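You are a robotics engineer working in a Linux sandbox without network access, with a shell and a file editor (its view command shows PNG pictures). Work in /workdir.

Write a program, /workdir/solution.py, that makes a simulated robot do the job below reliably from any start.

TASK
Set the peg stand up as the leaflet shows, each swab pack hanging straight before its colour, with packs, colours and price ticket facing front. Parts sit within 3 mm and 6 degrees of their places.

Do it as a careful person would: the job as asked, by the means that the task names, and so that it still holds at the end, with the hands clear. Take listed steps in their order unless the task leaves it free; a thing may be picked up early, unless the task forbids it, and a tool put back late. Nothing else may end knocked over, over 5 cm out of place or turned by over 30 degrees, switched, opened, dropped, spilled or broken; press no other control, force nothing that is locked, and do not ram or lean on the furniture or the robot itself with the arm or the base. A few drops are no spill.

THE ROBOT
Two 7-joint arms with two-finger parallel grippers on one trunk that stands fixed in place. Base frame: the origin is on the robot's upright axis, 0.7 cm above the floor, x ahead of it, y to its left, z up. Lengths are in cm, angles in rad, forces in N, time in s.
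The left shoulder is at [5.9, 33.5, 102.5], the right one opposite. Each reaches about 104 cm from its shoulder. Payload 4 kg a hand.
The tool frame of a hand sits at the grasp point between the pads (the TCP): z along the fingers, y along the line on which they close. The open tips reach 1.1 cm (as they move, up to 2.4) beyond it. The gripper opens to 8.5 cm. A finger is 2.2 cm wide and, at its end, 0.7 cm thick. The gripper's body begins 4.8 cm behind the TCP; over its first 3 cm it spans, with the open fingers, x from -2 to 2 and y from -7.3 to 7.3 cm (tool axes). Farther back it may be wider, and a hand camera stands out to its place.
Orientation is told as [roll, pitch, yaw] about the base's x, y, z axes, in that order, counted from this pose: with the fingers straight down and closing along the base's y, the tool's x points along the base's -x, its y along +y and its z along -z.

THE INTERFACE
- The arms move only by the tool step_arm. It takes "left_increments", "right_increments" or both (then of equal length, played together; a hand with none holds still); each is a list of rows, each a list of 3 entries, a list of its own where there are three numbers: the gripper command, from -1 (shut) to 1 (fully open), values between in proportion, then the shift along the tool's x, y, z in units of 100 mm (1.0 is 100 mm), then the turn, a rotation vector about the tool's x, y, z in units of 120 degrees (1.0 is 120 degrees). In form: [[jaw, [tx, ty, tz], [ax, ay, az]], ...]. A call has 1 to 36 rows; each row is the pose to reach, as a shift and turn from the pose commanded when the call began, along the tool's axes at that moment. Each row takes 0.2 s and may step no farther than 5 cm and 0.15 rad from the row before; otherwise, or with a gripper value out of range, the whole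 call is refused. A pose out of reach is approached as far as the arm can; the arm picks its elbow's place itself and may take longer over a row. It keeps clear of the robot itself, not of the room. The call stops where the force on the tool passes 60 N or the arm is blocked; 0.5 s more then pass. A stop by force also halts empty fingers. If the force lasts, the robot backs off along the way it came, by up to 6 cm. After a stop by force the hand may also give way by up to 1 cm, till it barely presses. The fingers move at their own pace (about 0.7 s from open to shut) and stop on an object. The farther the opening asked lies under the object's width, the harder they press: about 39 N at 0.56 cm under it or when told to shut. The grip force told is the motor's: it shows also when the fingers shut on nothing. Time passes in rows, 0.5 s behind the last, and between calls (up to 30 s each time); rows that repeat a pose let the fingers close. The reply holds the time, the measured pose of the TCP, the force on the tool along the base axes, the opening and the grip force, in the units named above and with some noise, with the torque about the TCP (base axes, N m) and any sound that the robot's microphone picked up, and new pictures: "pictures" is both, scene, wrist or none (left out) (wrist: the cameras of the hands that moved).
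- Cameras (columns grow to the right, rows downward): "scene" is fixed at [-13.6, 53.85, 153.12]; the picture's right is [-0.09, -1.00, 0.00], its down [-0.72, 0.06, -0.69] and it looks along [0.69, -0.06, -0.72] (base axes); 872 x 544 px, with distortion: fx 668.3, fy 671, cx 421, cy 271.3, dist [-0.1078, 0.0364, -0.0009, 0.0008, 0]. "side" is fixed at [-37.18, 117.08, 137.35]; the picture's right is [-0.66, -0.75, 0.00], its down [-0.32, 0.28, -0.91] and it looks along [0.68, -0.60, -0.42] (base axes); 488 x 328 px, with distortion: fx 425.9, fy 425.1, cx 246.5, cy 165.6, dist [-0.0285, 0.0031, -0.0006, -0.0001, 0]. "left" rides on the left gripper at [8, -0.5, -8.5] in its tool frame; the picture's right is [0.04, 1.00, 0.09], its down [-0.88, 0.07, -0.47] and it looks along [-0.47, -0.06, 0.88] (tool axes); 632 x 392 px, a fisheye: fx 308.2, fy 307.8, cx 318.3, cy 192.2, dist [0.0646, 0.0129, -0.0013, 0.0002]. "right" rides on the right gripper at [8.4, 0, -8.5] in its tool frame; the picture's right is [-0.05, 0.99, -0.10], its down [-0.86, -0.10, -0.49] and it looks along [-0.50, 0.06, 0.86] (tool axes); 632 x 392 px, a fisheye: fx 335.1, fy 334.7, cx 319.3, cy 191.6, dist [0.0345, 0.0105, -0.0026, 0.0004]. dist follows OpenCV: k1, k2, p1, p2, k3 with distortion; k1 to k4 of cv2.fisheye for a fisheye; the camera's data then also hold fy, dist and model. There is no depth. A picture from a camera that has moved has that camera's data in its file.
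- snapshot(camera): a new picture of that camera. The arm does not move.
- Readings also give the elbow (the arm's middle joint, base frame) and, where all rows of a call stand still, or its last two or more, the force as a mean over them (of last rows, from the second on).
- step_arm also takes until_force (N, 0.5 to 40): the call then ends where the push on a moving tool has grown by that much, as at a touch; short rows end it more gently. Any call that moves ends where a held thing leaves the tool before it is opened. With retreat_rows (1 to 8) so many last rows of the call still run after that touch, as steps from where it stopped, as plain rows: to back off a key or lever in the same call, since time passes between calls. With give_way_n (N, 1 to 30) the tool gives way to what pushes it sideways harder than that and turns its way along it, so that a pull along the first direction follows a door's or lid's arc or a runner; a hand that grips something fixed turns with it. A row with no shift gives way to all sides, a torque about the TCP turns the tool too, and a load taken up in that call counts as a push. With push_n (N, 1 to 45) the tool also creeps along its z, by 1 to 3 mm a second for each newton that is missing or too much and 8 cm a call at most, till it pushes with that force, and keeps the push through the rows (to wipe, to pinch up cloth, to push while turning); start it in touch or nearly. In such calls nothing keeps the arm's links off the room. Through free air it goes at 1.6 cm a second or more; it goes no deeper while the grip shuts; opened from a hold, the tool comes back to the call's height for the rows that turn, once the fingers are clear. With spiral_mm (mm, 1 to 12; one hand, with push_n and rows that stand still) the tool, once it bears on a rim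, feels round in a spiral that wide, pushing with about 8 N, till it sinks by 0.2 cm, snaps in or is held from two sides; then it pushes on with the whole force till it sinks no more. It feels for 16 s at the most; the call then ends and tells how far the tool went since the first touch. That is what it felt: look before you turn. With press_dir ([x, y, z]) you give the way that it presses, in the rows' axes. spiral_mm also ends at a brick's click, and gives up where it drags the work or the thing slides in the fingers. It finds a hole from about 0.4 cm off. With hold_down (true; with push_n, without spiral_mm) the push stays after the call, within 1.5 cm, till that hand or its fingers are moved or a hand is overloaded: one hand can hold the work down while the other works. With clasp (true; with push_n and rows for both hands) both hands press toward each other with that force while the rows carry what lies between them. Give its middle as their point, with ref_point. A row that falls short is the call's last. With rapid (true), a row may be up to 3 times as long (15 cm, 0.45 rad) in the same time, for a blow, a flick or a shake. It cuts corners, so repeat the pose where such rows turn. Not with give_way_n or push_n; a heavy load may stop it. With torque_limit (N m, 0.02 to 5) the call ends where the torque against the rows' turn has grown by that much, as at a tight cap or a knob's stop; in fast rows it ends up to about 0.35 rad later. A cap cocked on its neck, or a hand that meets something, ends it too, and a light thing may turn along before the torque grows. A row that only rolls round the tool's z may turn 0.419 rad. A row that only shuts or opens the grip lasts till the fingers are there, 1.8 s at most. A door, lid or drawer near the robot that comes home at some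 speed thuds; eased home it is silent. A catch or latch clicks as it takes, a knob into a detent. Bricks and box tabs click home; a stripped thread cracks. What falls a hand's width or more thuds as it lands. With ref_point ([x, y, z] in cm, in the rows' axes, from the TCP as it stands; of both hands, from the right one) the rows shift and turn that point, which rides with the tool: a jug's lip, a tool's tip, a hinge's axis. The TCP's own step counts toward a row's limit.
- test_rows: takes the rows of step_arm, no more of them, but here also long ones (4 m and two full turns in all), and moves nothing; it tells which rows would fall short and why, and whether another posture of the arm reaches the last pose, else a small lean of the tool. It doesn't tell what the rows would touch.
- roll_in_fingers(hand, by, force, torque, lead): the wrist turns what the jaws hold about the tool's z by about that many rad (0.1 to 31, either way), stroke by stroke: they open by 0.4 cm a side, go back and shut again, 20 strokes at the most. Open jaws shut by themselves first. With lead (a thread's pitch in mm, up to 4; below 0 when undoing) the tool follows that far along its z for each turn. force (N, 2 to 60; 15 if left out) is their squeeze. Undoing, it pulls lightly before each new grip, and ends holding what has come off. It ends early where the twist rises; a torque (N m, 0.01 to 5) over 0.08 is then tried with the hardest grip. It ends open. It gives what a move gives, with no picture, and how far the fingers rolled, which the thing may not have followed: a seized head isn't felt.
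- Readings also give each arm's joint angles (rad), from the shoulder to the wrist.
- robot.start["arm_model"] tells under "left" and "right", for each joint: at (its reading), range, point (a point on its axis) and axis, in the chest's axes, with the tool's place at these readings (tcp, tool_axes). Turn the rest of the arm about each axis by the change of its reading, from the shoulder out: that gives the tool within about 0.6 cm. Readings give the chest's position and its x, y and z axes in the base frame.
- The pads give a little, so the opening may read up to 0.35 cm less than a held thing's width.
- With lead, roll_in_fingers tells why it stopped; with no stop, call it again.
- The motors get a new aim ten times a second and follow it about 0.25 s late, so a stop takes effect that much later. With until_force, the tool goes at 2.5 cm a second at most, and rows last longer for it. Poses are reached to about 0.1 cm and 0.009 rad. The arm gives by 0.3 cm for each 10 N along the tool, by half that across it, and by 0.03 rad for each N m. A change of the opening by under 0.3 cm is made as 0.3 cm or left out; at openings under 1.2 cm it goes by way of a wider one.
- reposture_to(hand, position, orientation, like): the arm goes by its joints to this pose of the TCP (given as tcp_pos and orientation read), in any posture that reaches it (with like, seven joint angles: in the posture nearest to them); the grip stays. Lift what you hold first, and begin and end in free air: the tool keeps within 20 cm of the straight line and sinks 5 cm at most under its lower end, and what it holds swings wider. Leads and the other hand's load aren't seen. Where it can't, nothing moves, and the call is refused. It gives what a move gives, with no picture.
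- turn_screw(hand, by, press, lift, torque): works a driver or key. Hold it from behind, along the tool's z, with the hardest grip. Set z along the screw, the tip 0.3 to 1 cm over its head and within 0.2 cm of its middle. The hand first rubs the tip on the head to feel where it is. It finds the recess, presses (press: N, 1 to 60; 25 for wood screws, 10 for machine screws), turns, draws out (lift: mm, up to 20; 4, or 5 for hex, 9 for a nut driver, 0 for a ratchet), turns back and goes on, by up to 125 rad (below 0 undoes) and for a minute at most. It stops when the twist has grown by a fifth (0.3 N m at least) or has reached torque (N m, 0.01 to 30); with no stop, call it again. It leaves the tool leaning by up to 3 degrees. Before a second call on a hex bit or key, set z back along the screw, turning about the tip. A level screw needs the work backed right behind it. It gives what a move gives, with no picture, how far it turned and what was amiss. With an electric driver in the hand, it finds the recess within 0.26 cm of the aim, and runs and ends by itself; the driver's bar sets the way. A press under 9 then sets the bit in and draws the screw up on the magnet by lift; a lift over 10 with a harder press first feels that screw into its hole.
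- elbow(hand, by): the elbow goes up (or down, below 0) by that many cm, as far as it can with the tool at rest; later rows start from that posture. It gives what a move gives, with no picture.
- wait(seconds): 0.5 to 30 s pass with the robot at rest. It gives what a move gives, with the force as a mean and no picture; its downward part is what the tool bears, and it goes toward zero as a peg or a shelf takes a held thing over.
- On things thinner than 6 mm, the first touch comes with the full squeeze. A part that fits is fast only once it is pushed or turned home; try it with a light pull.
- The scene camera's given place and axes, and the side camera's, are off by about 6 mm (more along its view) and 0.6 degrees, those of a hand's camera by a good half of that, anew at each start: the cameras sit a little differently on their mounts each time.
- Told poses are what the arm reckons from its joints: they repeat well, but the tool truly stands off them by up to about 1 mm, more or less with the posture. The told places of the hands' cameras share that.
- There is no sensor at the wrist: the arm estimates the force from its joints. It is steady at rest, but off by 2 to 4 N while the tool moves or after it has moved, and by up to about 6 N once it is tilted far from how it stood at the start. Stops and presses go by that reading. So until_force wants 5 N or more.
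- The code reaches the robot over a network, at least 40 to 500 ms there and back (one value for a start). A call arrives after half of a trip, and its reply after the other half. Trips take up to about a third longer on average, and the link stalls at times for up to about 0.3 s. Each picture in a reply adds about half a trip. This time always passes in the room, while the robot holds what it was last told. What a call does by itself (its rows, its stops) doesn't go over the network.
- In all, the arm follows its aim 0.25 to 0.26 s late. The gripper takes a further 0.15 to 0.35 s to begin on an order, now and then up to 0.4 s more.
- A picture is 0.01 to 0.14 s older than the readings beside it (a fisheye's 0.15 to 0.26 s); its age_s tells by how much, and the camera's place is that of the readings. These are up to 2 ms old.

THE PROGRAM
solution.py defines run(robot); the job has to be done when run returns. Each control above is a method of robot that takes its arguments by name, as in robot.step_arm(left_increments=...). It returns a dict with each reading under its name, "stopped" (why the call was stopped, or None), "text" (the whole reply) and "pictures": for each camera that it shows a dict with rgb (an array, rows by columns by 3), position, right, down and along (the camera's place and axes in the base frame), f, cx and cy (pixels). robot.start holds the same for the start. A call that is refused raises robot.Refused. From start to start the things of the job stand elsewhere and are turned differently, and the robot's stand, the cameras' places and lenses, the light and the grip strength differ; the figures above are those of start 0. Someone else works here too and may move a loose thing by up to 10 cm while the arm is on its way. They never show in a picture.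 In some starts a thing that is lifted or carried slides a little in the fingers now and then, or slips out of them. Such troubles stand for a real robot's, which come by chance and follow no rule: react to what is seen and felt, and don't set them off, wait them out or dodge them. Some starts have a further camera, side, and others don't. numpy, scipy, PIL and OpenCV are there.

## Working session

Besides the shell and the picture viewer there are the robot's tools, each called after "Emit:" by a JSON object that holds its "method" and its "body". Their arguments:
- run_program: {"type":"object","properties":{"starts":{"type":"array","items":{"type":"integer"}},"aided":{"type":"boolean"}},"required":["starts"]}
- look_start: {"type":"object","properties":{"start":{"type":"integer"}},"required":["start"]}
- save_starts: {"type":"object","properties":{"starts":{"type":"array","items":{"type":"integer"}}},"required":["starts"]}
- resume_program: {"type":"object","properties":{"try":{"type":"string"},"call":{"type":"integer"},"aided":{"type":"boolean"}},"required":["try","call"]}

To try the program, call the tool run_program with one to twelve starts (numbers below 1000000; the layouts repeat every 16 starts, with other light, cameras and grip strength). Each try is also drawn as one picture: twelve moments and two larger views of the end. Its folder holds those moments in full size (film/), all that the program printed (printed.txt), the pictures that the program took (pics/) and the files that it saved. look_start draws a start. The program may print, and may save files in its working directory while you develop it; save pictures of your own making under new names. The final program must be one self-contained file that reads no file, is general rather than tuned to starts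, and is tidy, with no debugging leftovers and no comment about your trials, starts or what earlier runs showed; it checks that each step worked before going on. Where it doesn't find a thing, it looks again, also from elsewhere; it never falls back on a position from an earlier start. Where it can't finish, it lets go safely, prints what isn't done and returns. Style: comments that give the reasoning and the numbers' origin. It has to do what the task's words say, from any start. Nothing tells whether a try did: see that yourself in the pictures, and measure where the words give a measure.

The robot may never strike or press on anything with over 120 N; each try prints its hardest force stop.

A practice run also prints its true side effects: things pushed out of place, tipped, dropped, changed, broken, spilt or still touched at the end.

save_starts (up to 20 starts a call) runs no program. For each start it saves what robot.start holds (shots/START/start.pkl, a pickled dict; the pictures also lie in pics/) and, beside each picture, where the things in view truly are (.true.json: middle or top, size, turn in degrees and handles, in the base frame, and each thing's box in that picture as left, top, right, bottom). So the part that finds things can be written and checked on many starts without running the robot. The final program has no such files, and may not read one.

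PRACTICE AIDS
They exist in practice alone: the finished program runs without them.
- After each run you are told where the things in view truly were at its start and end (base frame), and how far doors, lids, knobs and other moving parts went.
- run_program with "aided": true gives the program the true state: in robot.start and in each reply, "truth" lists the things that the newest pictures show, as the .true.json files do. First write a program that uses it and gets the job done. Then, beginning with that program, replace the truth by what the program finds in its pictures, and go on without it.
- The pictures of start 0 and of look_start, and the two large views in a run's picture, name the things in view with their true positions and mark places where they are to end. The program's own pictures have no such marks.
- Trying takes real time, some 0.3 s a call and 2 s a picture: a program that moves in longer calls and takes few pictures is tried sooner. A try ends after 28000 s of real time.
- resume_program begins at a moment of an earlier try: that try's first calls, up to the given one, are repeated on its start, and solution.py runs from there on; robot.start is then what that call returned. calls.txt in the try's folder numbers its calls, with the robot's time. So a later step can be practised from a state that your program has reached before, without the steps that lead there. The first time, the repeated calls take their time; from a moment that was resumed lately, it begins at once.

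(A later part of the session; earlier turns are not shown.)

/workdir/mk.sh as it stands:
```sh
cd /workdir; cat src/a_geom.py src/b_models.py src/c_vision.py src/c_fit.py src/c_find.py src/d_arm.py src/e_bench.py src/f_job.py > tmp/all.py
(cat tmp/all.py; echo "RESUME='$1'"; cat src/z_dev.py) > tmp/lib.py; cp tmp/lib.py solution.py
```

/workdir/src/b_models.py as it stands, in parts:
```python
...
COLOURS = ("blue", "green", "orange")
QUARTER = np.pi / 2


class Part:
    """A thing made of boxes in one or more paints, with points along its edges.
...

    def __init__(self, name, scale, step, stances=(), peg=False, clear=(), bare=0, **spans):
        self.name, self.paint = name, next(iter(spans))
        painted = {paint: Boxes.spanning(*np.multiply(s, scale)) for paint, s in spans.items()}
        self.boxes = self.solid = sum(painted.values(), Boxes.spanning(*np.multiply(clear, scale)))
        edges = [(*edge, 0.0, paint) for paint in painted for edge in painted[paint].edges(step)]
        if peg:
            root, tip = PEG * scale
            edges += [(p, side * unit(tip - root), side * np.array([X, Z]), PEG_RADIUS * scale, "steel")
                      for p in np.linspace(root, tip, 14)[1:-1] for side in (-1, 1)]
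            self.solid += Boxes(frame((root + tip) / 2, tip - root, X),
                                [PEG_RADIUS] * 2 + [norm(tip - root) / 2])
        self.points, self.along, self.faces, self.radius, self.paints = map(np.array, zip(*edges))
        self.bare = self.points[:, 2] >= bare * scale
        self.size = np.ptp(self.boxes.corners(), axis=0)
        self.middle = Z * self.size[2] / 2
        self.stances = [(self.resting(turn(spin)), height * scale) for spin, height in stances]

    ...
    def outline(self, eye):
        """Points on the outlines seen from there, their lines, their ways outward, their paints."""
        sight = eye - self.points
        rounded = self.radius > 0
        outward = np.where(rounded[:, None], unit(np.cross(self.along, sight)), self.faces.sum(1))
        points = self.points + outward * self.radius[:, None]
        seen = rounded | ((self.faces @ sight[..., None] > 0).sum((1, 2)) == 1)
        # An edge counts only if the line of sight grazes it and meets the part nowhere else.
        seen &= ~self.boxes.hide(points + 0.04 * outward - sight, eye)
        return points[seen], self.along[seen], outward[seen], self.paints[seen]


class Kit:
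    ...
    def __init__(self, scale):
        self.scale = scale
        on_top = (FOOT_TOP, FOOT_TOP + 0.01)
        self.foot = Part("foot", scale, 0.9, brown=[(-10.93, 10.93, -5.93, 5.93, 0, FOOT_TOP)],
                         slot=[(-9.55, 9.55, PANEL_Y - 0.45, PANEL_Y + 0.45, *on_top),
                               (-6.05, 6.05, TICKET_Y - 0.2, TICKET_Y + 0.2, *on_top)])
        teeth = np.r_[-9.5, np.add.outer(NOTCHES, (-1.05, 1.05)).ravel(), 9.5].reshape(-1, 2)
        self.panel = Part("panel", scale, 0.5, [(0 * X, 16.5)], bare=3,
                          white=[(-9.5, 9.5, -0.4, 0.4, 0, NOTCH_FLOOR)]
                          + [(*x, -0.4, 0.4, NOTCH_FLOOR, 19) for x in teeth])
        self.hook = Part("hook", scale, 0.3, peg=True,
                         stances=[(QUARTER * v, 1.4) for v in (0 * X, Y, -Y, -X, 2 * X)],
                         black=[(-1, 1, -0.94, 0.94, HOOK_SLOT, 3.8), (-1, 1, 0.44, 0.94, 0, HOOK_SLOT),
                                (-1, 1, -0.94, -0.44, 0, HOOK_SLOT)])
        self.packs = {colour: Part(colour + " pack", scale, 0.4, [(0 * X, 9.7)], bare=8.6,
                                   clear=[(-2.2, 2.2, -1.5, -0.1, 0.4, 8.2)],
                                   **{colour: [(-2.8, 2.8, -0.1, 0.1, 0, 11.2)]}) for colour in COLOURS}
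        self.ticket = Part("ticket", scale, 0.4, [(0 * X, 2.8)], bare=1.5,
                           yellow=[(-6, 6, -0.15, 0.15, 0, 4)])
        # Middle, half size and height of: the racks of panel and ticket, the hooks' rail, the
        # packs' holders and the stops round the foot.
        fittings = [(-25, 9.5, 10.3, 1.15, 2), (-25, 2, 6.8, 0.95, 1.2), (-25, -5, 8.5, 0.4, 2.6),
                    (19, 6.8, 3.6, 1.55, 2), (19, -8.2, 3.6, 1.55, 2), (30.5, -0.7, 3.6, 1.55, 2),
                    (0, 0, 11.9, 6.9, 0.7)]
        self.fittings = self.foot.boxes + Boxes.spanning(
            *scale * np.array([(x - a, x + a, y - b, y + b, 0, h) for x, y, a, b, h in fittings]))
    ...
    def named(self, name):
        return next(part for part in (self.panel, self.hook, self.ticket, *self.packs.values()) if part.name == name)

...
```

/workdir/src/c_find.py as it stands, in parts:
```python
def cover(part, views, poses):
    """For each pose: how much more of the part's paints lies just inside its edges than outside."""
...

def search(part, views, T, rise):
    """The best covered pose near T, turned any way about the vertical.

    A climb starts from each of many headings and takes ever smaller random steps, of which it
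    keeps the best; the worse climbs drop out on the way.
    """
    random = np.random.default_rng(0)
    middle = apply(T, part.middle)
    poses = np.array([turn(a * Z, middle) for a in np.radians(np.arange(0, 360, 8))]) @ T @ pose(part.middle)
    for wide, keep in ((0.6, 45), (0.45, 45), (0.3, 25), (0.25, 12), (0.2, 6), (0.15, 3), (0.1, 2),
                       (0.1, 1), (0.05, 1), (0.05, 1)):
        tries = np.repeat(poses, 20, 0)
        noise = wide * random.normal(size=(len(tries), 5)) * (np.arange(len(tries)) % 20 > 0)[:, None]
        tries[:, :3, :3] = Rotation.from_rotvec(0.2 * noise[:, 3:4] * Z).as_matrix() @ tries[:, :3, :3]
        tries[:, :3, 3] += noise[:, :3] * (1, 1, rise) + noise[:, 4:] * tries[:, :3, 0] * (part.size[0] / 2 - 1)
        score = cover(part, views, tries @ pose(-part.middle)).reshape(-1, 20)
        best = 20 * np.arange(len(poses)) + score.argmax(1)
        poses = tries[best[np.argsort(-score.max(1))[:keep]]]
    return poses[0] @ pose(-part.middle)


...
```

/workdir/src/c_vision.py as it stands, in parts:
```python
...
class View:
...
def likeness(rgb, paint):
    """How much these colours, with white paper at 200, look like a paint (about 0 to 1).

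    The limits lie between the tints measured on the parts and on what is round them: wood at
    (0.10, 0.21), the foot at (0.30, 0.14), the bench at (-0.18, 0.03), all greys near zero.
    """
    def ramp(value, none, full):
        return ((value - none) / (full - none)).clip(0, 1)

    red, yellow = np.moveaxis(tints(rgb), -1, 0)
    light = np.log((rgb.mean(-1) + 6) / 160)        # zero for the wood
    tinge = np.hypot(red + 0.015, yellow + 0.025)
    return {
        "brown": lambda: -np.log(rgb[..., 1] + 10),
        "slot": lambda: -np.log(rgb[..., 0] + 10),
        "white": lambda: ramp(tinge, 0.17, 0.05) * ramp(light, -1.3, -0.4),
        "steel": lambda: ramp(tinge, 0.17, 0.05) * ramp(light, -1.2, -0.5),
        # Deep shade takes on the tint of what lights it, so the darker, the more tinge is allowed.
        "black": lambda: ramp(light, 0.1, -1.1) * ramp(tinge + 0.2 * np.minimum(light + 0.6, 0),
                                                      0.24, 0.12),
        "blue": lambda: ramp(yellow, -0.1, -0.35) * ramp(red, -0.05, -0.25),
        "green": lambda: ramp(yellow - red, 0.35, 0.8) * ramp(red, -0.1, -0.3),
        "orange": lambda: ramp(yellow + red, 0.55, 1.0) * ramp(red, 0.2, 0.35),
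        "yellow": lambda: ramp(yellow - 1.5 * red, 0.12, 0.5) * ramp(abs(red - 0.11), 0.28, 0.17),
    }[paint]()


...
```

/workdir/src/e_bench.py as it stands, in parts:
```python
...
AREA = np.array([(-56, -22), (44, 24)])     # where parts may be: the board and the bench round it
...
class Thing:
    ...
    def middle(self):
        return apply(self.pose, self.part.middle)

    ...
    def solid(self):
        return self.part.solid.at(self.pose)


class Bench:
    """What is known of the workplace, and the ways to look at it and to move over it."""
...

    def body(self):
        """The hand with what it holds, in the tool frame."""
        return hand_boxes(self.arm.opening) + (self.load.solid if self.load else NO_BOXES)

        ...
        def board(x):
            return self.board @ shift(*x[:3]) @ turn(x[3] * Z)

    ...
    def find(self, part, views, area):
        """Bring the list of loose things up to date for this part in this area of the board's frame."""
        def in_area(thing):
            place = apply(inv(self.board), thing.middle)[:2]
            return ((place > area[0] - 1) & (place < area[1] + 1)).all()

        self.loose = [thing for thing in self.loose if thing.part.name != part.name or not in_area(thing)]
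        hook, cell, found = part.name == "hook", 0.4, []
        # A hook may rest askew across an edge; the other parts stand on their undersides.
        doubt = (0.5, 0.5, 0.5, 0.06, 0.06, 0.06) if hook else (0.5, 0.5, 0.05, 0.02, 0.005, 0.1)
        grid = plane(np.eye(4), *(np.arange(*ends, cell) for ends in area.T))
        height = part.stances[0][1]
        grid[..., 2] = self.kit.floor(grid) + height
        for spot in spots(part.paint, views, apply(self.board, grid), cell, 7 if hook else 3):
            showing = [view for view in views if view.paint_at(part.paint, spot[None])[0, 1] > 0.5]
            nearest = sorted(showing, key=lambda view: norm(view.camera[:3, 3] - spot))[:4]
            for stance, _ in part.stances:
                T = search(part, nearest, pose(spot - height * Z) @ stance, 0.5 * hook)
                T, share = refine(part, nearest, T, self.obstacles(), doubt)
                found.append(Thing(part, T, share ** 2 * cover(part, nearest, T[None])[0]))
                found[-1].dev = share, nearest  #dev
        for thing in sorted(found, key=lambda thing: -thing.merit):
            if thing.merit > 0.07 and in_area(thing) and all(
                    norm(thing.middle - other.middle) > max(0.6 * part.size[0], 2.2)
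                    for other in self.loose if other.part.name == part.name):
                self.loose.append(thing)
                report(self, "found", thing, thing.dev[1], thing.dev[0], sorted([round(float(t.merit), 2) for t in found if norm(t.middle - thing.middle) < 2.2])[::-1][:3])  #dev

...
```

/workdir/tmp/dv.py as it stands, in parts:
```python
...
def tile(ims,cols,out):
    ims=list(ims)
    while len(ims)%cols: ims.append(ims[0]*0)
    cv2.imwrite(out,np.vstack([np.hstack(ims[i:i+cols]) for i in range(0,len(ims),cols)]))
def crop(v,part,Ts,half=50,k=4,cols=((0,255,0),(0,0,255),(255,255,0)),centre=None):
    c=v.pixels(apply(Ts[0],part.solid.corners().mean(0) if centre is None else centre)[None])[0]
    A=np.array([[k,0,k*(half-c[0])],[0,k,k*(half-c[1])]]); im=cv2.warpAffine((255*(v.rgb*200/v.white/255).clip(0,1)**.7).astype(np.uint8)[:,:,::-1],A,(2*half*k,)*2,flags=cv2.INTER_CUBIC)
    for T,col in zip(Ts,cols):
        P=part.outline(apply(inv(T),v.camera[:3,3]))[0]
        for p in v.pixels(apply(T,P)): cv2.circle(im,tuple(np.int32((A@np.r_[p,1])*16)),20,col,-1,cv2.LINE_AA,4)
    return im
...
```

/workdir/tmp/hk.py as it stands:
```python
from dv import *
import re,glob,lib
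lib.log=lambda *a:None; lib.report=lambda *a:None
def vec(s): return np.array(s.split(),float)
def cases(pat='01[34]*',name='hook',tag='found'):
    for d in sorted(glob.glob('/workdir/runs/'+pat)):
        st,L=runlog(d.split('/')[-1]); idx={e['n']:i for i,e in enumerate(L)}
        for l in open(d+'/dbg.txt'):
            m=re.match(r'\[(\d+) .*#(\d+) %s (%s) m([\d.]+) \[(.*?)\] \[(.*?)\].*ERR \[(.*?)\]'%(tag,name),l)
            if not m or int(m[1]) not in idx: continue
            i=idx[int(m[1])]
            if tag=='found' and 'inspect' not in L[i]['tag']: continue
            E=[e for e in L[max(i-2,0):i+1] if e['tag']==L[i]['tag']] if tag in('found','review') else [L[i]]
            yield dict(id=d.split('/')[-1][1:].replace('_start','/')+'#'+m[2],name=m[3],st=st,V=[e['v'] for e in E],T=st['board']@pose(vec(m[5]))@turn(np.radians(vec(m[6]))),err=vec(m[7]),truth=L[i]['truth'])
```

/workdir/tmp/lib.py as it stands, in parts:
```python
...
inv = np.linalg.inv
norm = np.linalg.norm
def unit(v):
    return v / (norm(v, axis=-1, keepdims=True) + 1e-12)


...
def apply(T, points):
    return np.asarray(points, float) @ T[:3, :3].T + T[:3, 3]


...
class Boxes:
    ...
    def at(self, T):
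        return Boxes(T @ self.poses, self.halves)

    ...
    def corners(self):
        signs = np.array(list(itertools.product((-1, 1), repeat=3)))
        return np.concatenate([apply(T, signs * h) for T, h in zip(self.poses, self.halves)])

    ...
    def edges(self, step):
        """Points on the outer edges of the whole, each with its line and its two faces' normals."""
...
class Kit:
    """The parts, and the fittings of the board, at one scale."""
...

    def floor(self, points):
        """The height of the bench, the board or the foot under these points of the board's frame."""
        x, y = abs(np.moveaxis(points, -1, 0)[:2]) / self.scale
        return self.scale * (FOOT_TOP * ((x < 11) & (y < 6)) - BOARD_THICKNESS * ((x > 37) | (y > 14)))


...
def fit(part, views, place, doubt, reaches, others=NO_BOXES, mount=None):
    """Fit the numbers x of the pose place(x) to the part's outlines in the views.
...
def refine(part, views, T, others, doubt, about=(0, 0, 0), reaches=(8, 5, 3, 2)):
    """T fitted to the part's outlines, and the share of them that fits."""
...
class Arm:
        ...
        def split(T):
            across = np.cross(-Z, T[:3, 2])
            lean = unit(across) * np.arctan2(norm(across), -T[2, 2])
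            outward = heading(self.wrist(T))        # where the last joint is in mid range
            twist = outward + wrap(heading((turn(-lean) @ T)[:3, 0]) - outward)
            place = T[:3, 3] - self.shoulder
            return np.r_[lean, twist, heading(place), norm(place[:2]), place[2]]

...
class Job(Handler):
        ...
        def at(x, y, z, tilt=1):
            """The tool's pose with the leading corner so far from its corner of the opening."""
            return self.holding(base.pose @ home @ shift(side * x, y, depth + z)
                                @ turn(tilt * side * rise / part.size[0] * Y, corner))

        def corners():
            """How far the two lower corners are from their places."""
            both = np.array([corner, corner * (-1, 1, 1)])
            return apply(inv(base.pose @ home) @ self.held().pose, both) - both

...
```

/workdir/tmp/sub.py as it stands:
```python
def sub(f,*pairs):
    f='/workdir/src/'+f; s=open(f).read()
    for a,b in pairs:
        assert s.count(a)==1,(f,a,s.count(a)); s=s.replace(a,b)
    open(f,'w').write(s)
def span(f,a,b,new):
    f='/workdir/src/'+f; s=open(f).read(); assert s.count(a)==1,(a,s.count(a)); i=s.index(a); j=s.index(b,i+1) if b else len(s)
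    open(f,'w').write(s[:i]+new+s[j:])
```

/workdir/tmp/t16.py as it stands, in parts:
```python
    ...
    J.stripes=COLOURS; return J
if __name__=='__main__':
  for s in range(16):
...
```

View /workdir/tmp/a.jpg

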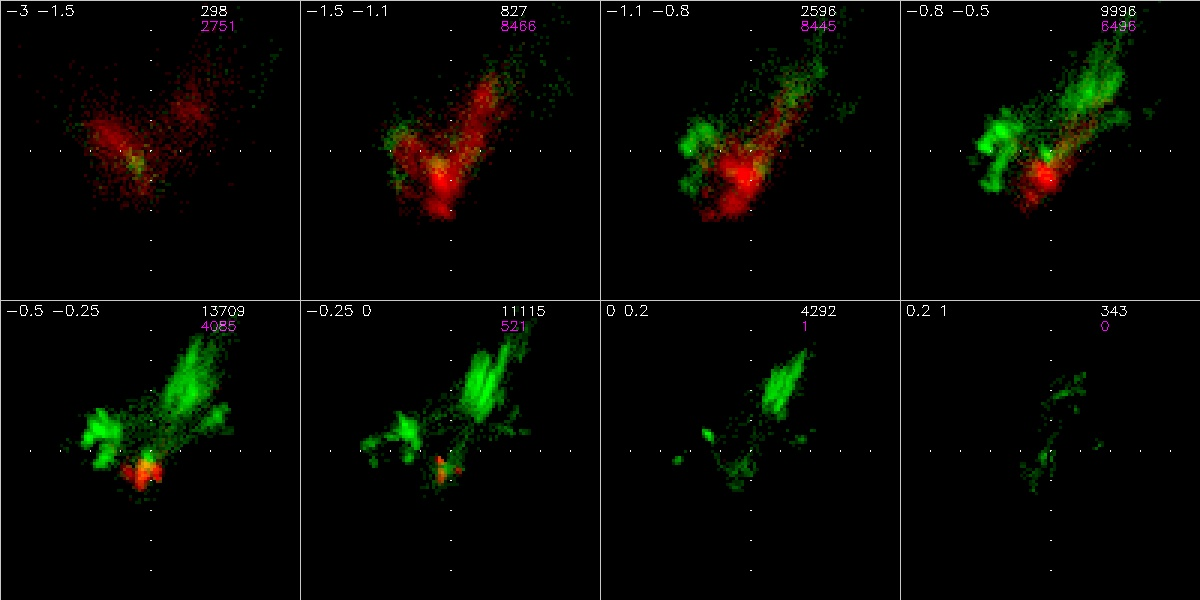

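```bash
cd /workdir/tmp && cat > e1.py <<'EOF'
from sub import *
sub('c_vision.py',("""        "black": lambda: ramp(light, 0.1, -1.1) * ramp(tinge + 0.2 * np.minimum(light + 0.6, 0),
                                                      0.24, 0.12),
""","""        "black": lambda: ramp(light, 0.15, -0.55) * ramp(
            np.hypot(red + 0.02, yellow + 0.07) + 0.3 * (light + 0.75).clip(-0.7, 0), 0.17, 0.08),
"""))
sub('c_find.py',("def search(part, views, T, rise):","def search(part, views, T, rise, floor):"),
("""    middle = apply(T, part.middle)
""","""    middle = apply(T, part.middle)
    lowest = middle[2] - floor(middle) - 0.4 * rise
"""),
("""        score = cover(part, views, tries @ pose""","""        tries[:, 2, 3] = np.maximum(tries[:, 2, 3], floor(tries[:, :3, 3]) + lowest)
        score = cover(part, views, tries @ pose"""))
sub('e_bench.py',("stance, 0.5 * hook)","stance, 0.5 * hook, self.floor)"),
("""    def body(self):""","""    def floor(self, points):
        return self.board[2, 3] + self.kit.floor(apply(inv(self.board), points))

    def body(self):"""))
EOF
python e1.py; sh ../mk.sh; cat > t20.py <<'EOF'
from hk import *
from multiprocessing import Pool
cv2.setNumThreads(1)
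def one(pat):
  out=[]
  for c in cases(pat):
    J=Bench.__new__(Bench); J.board=c['st']['board']; J.kit=K=Kit(c['st']['k']); J.loose=[]; J.built=[]
    place=apply(inv(J.board)@c['T'],K.hook.middle)[:2]; R=[]
    lib.report=lambda job,tag,th,v,share,m:R.append((th,share,m))
    J.find(K.hook,c['V'],(place+[[-11],[11]]).clip(*AREA)); s=''
    for th,share,m in R:
        C=K.hook.solid.corners(); mid=apply(th.pose,(C.min(0)+C.max(0))/2); e=min(norm(t['centre']-mid) for t in c['truth'] if 'hook' in t['name'])
        s+=' %s%.2f %s'%('BAD(%s %s)'%(c['id'],apply(inv(J.board),th.middle).round()) if e>.45 else '',share,str(m[:2]).replace(' ','').replace('0.','.'))
    out.append(s or 'NONE '+c['id'])
  return out
if __name__=='__main__':
  with Pool(2) as p:
    for o in p.map(one,[d.split('/')[-1] for d in sorted(glob.glob('/workdir/runs/'+sys.argv[1]))]): print(*o,sep=' |')
EOF
time OMP_NUM_THREADS=1 python t20.py '01[34]*'
```

```text
 0.67 [.32,.11] | 0.77 [.28,.21] | 0.65 [.24,.08] | 0.66 [.23,.07] | 0.83 [.51,.15]
 0.83 [.43,.19] 0.75 [.37,.13] | 0.83 [.43,.19] 0.75 [.37,.13] | 0.92 [.6,.45] 0.61 [.2,.06] | 0.92 [.6,.45] 0.62 [.2,.06] | 0.77 [.46,.18]
 0.86 [.31,.13] | 0.71 [.33,.16] | 0.83 [.48,.28] | 0.93 [.56,.41] | 0.77 [.37,.25]
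 0.74 [.28,.07] 0.62 [.26,.13] | 0.74 [.28,.08] 0.62 [.26,.14] | 0.72 [.32,.18] | 0.79 [.42,.08] 0.75 [.4,.11] | 0.79 [.41,.12] 0.75 [.4,.15] | 0.78 [.45,.12] 0.78 [.42,.09] | 0.79 [.45,.12] 0.79 [.42,.12] | 0.84 [.5,.4]
 0.77 [.29,.11] | 0.79 [.4,.17] 0.77 [.28,.07] | 0.78 [.4,.18] 0.78 [.28,.09] | 0.83 [.43,.24]
 0.76 [.33,.24] 0.62 [.24,.15] | 0.75 [.32,.23] 0.62 [.23,.16] | 0.78 [.32,.22] 0.67 [.29,.16] | 0.77 [.31,.22] 0.70 [.3,.16] | 0.81 [.44,.18] | 0.75 [.37,.14] | 0.72 [.36,.1] | 0.78 [.4,.17] | 0.74 [.37,.12] | 0.81 [.43,.21]
 0.83 [.35,.07] | 0.60 [.15,.03] | BAD(14/3#38 [  2. -12.   1.])0.50 [.11,.04] | 0.67 [.16,.05] | 0.66 [.19,.16] | 0.91 [.55,.4]
 0.69 [.28,.08] 0.63 [.21,.06] | 0.68 [.26,.07] 0.63 [.21,.06] | 0.78 [.42,.11] | 0.66 [.29,.06]
 0.68 [.33,.2] | 0.68 [.34,.13] | 0.71 [.37,.13]

real	0m46.176s
user	1m27.127s
sys	0m2.256s
```

```bash
cd /workdir/tmp && cat > e1.py <<'EOF'
from sub import *
sub('b_models.py',("def __init__(self, name, scale, step, stances=(),","def __init__(self, name, scale, step, bevel, stances=(),"),
("edges = [(*edge, 0.0, paint) for paint in painted for edge in painted[paint].edges(step)]",
"edges = [(point - bevel * faces.sum(0), along, faces, bevel, paint)\n                 for paint in painted for point, along, faces in painted[paint].edges(step)]"),
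('Part("foot", scale, 0.9,','Part("foot", scale, 0.9, 0,'),('Part("panel", scale, 0.5,','Part("panel", scale, 0.5, PB["panel"],'),
('Part("hook", scale, 0.3,','Part("hook", scale, 0.3, PB["hook"],'),('" pack", scale, 0.4,','" pack", scale, 0.4, PB["pack"],'),('Part("ticket", scale, 0.4,','Part("ticket", scale, 0.4, PB["ticket"],'),
("QUARTER = np.pi / 2\n","QUARTER = np.pi / 2\nPB = dict(panel=0, hook=0, pack=0, ticket=0)\n"),
("""        rounded = self.radius > 0
        outward = np.where(rounded[:, None], unit(np.cross(self.along, sight)), self.faces.sum(1))
        points = self.points + outward * self.radius[:, None]
        seen = rounded | (""","""        peg = self.paints == "steel"
        outward = unit(np.cross(self.along, sight))
        outward[~peg & ((outward * self.faces.sum(1)).sum(1) < 0)] *= -1
        points = self.points + outward * self.radius[:, None]
        seen = peg | ("""),
("points + 0.04 * outward - sight","points + (0.04 + 0.5 * self.radius[:, None]) * outward - sight"))
EOF
python e1.py; sh ../mk.sh; cat > t21.py <<'EOF'
from hk import *
cv2.setNumThreads(1)
name,tag=sys.argv[1:3]; C=[c for c in cases('014*',name,tag) if norm(c['err'])<.45]; key=name.split()[-1]
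for b in eval(sys.argv[3]):
    if isinstance(b,tuple): lib.PEG_RADIUS=b[1]; lib.PB[key]=b[0]
    else: lib.PB[key]=b
    R=[]
    for c in C:
        p=Kit(c['st']['k']).named(c['name']); T,share=refine(p,c['V'],c['T'],Kit(c['st']['k']).fittings.at(c['st']['board']),(.5,)*3+((.06,)*3 if tag=='found' else (.01,)*3),p.middle)
        Cn=p.solid.corners(); mid=apply(T,(Cn.min(0)+Cn.max(0))/2); e=min(((mid-t['centre'])@c['st']['board'][:3,:3] for t in c['truth'] if key in t['name']),key=norm)
        R.append((share,fit.bias,*e))
    R=np.array(R); print(name,tag,len(R),b,R.mean(0),R.std(0))
EOF
export OMP_NUM_THREADS=1; (python t21.py hook found '[(0,.2),(.06,.2),(.12,.2),(.18,.2),(.12,.17),(.12,.23),(0,.17),(0,.23)]'; python t21.py panel found '[0,.06,.12]' )> o1.txt & (python t21.py '\w+ pack' load '[0,.05,.1]';python t21.py '\w+ pack' hover '[0,.05,.1]'; python t21.py hook load '[0,.06,.12,.18]'; python t21.py ticket found '[0,.06,.12]') > o2.txt; wait; cat o1.txt o2.txt
```

```text
hook found 25 (0, 0.2) [ 0.74 -0.66  0.   -0.01  0.  ] [0.07 0.18 0.06 0.04 0.09]
hook found 25 (0.06, 0.2) [ 0.81 -0.32  0.   -0.02  0.12] [0.09 0.34 0.07 0.06 0.1 ]
hook found 25 (0.12, 0.2) [ 0.83 -0.51 -0.   -0.02  0.12] [0.09 0.46 0.07 0.05 0.12]
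hook found 25 (0.18, 0.2) [ 0.83 -0.51 -0.   -0.02  0.12] [0.09 0.46 0.07 0.05 0.12]
hook found 25 (0.12, 0.17) [ 0.89 -0.39 -0.   -0.02  0.11] [0.09 0.47 0.07 0.04 0.1 ]
hook found 25 (0.12, 0.23) [ 0.74 -0.31  0.01 -0.    0.06] [0.12 0.28 0.07 0.06 0.15]
hook found 25 (0, 0.17) [ 0.75 -0.61  0.   -0.01  0.03] [0.07 0.26 0.06 0.05 0.09]
hook found 25 (0, 0.23) [ 0.74 -0.64  0.   -0.01 -0.02] [0.07 0.16 0.06 0.05 0.1 ]
panel found 6 0 [ 0.85 -0.23 -0.02 -0.01 -0.1 ] [0.08 0.12 0.08 0.04 0.05]
panel found 6 0.06 [ 0.99  0.1  -0.04 -0.03 -0.02] [0.01 0.1  0.09 0.04 0.08]
panel found 6 0.12 [ 0.    0.   -0.01 -0.02 -0.08] [0.   0.   0.08 0.04 0.05]
\w+ pack load 47 0 [ 0.72 -0.03 -0.01 -0.15 -0.36] [0.12 0.05 0.04 0.04 0.05]
\w+ pack load 47 0.05 [ 0.    0.   -0.01 -0.14 -0.31] [0.   0.   0.04 0.05 0.06]
\w+ pack load 47 0.1 [ 0.    0.   -0.01 -0.14 -0.31] [0.   0.   0.04 0.05 0.06]
\w+ pack hover 15 0 [ 0.6  -0.22 -0.02 -0.07 -0.38] [0.14 0.1  0.07 0.07 0.05]
\w+ pack hover 15 0.05 [ 0.17 -0.    0.   -0.05 -0.11] [0.23 0.   0.05 0.09 0.1 ]
\w+ pack hover 15 0.1 [ 0.    0.   -0.03 -0.06 -0.11] [0.   0.   0.06 0.09 0.1 ]
hook load 58 0 [ 0.6  -0.14 -0.01 -0.02 -0.19] [0.12 0.35 0.14 0.09 0.22]
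hook load 58 0.06 [ 0.71 -0.08 -0.02 -0.02  0.03] [0.15 0.4  0.1  0.09 0.2 ]
hook load 58 0.12 [ 0.8   0.02 -0.02 -0.02 -0.04] [0.16 0.44 0.12 0.07 0.18]
hook load 58 0.18 [ 0.8   0.02 -0.02 -0.02 -0.04] [0.16 0.44 0.12 0.07 0.18]
ticket found 3 0 [ 0.85 -0.16  0.06 -0.02 -0.12] [0.03 0.42 0.05 0.06 0.07]
ticket found 3 0.06 [ 1.   -0.21 -0.02 -0.02 -0.14] [0.   0.06 0.03 0.05 0.01]
ticket found 3 0.12 [ 0.    0.   -0.02 -0.04 -0.11] [0.   0.   0.03 0.05 0.01]
```

```bash
cd /workdir/tmp && sed -i 's/(0.04 + 0.5 \* self.radius\[:, None\])/(0.04 + self.radius[:, None])/' ../src/b_models.py; sh ../mk.sh; export OMP_NUM_THREADS=1; (python t21.py hook found '[(.06,.2),(.12,.2),(.18,.2),(.12,.17),(.12,.23),(.18,.17)]'; python t21.py panel found '[.06,.12]' )> o1.txt & (python t21.py '\w+ pack' load '[.05,.1]';python t21.py '\w+ pack' hover '[.05,.1]'; python t21.py hook load '[.06,.12,.18]'; python t21.py ticket found '[.06,.12]') > o2.txt; wait; cat o1.txt o2.txt
cat > t22.py <<'EOF'
from hk import *
ims=[]
def ex(c,v,centre,half,k):
    p=Kit(c['st']['k']).named(c['name']); im=crop(v,p,[c['T']],half,k,((255,0,255),),centre); return cv2.resize(im,(480,480))
C=list(cases('014_start4','\w+ pack','load'))
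for c in C[1:8:2]: ims.append(ex(c,c['V'][0],(0,0,9.5),120,2))
C=list(cases('014_start[34]','hook','found'))
for c in (C[3],C[4],C[-1],C[-2]):
  for v in c['V'][:2]: ims.append(ex(c,v,None,60,4))
tile(ims,4,'a.jpg')
EOF
python t22.py
```

```text
hook found 25 (0.06, 0.2) [ 0.77 -0.42 -0.   -0.01  0.03] [0.08 0.23 0.07 0.05 0.11]
hook found 25 (0.12, 0.2) [ 0.8  -0.32  0.01 -0.01  0.15] [0.08 0.32 0.08 0.06 0.1 ]
hook found 25 (0.18, 0.2) [ 0.8  -0.29  0.   -0.01  0.15] [0.09 0.35 0.08 0.06 0.1 ]
hook found 25 (0.12, 0.17) [ 0.83 -0.33  0.01 -0.02  0.14] [0.07 0.33 0.08 0.04 0.11]
hook found 25 (0.12, 0.23) [ 0.77 -0.35  0.01 -0.01  0.11] [0.1  0.25 0.08 0.06 0.12]
hook found 25 (0.18, 0.17) [ 0.83 -0.32 -0.   -0.02  0.13] [0.07 0.36 0.07 0.05 0.12]
panel found 6 0.06 [ 0.93  0.11  0.04 -0.02 -0.08] [0.06 0.09 0.1  0.03 0.28]
panel found 6 0.12 [ 0.98  0.13 -0.05 -0.04 -0.01] [0.01 0.07 0.08 0.04 0.14]
\w+ pack load 47 0.05 [ 0.71  0.03 -0.01 -0.13 -0.28] [0.11 0.05 0.04 0.05 0.05]
\w+ pack load 47 0.1 [ 0.03  0.   -0.01 -0.12 -0.32] [0.11 0.   0.04 0.09 0.06]
\w+ pack hover 15 0.05 [ 0.62 -0.07 -0.02 -0.07 -0.3 ] [0.16 0.05 0.07 0.1  0.06]
\w+ pack hover 15 0.1 [ 0.62 -0.04 -0.02 -0.07 -0.27] [0.17 0.02 0.07 0.1  0.06]
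hook load 58 0.06 [ 0.62 -0.11 -0.03 -0.02 -0.07] [0.11 0.4  0.11 0.07 0.2 ]
hook load 58 0.12 [ 0.6  -0.1  -0.04 -0.02 -0.03] [0.12 0.37 0.1  0.06 0.19]
hook load 58 0.18 [ 0.62 -0.03 -0.01 -0.02  0.04] [0.14 0.39 0.09 0.07 0.2 ]
ticket found 3 0.06 [ 0.98 -0.18  0.06 -0.02 -0.34] [0.02 0.06 0.02 0.05 0.03]
ticket found 3 0.12 [ 1.   -0.18  0.   -0.01 -0.13] [0.   0.18 0.06 0.05 0.01]/workdir/tmp/t22.py:5: SyntaxWarning: invalid escape sequence '\w'
  C=list(cases('014_start4','\w+ pack','load'))
```

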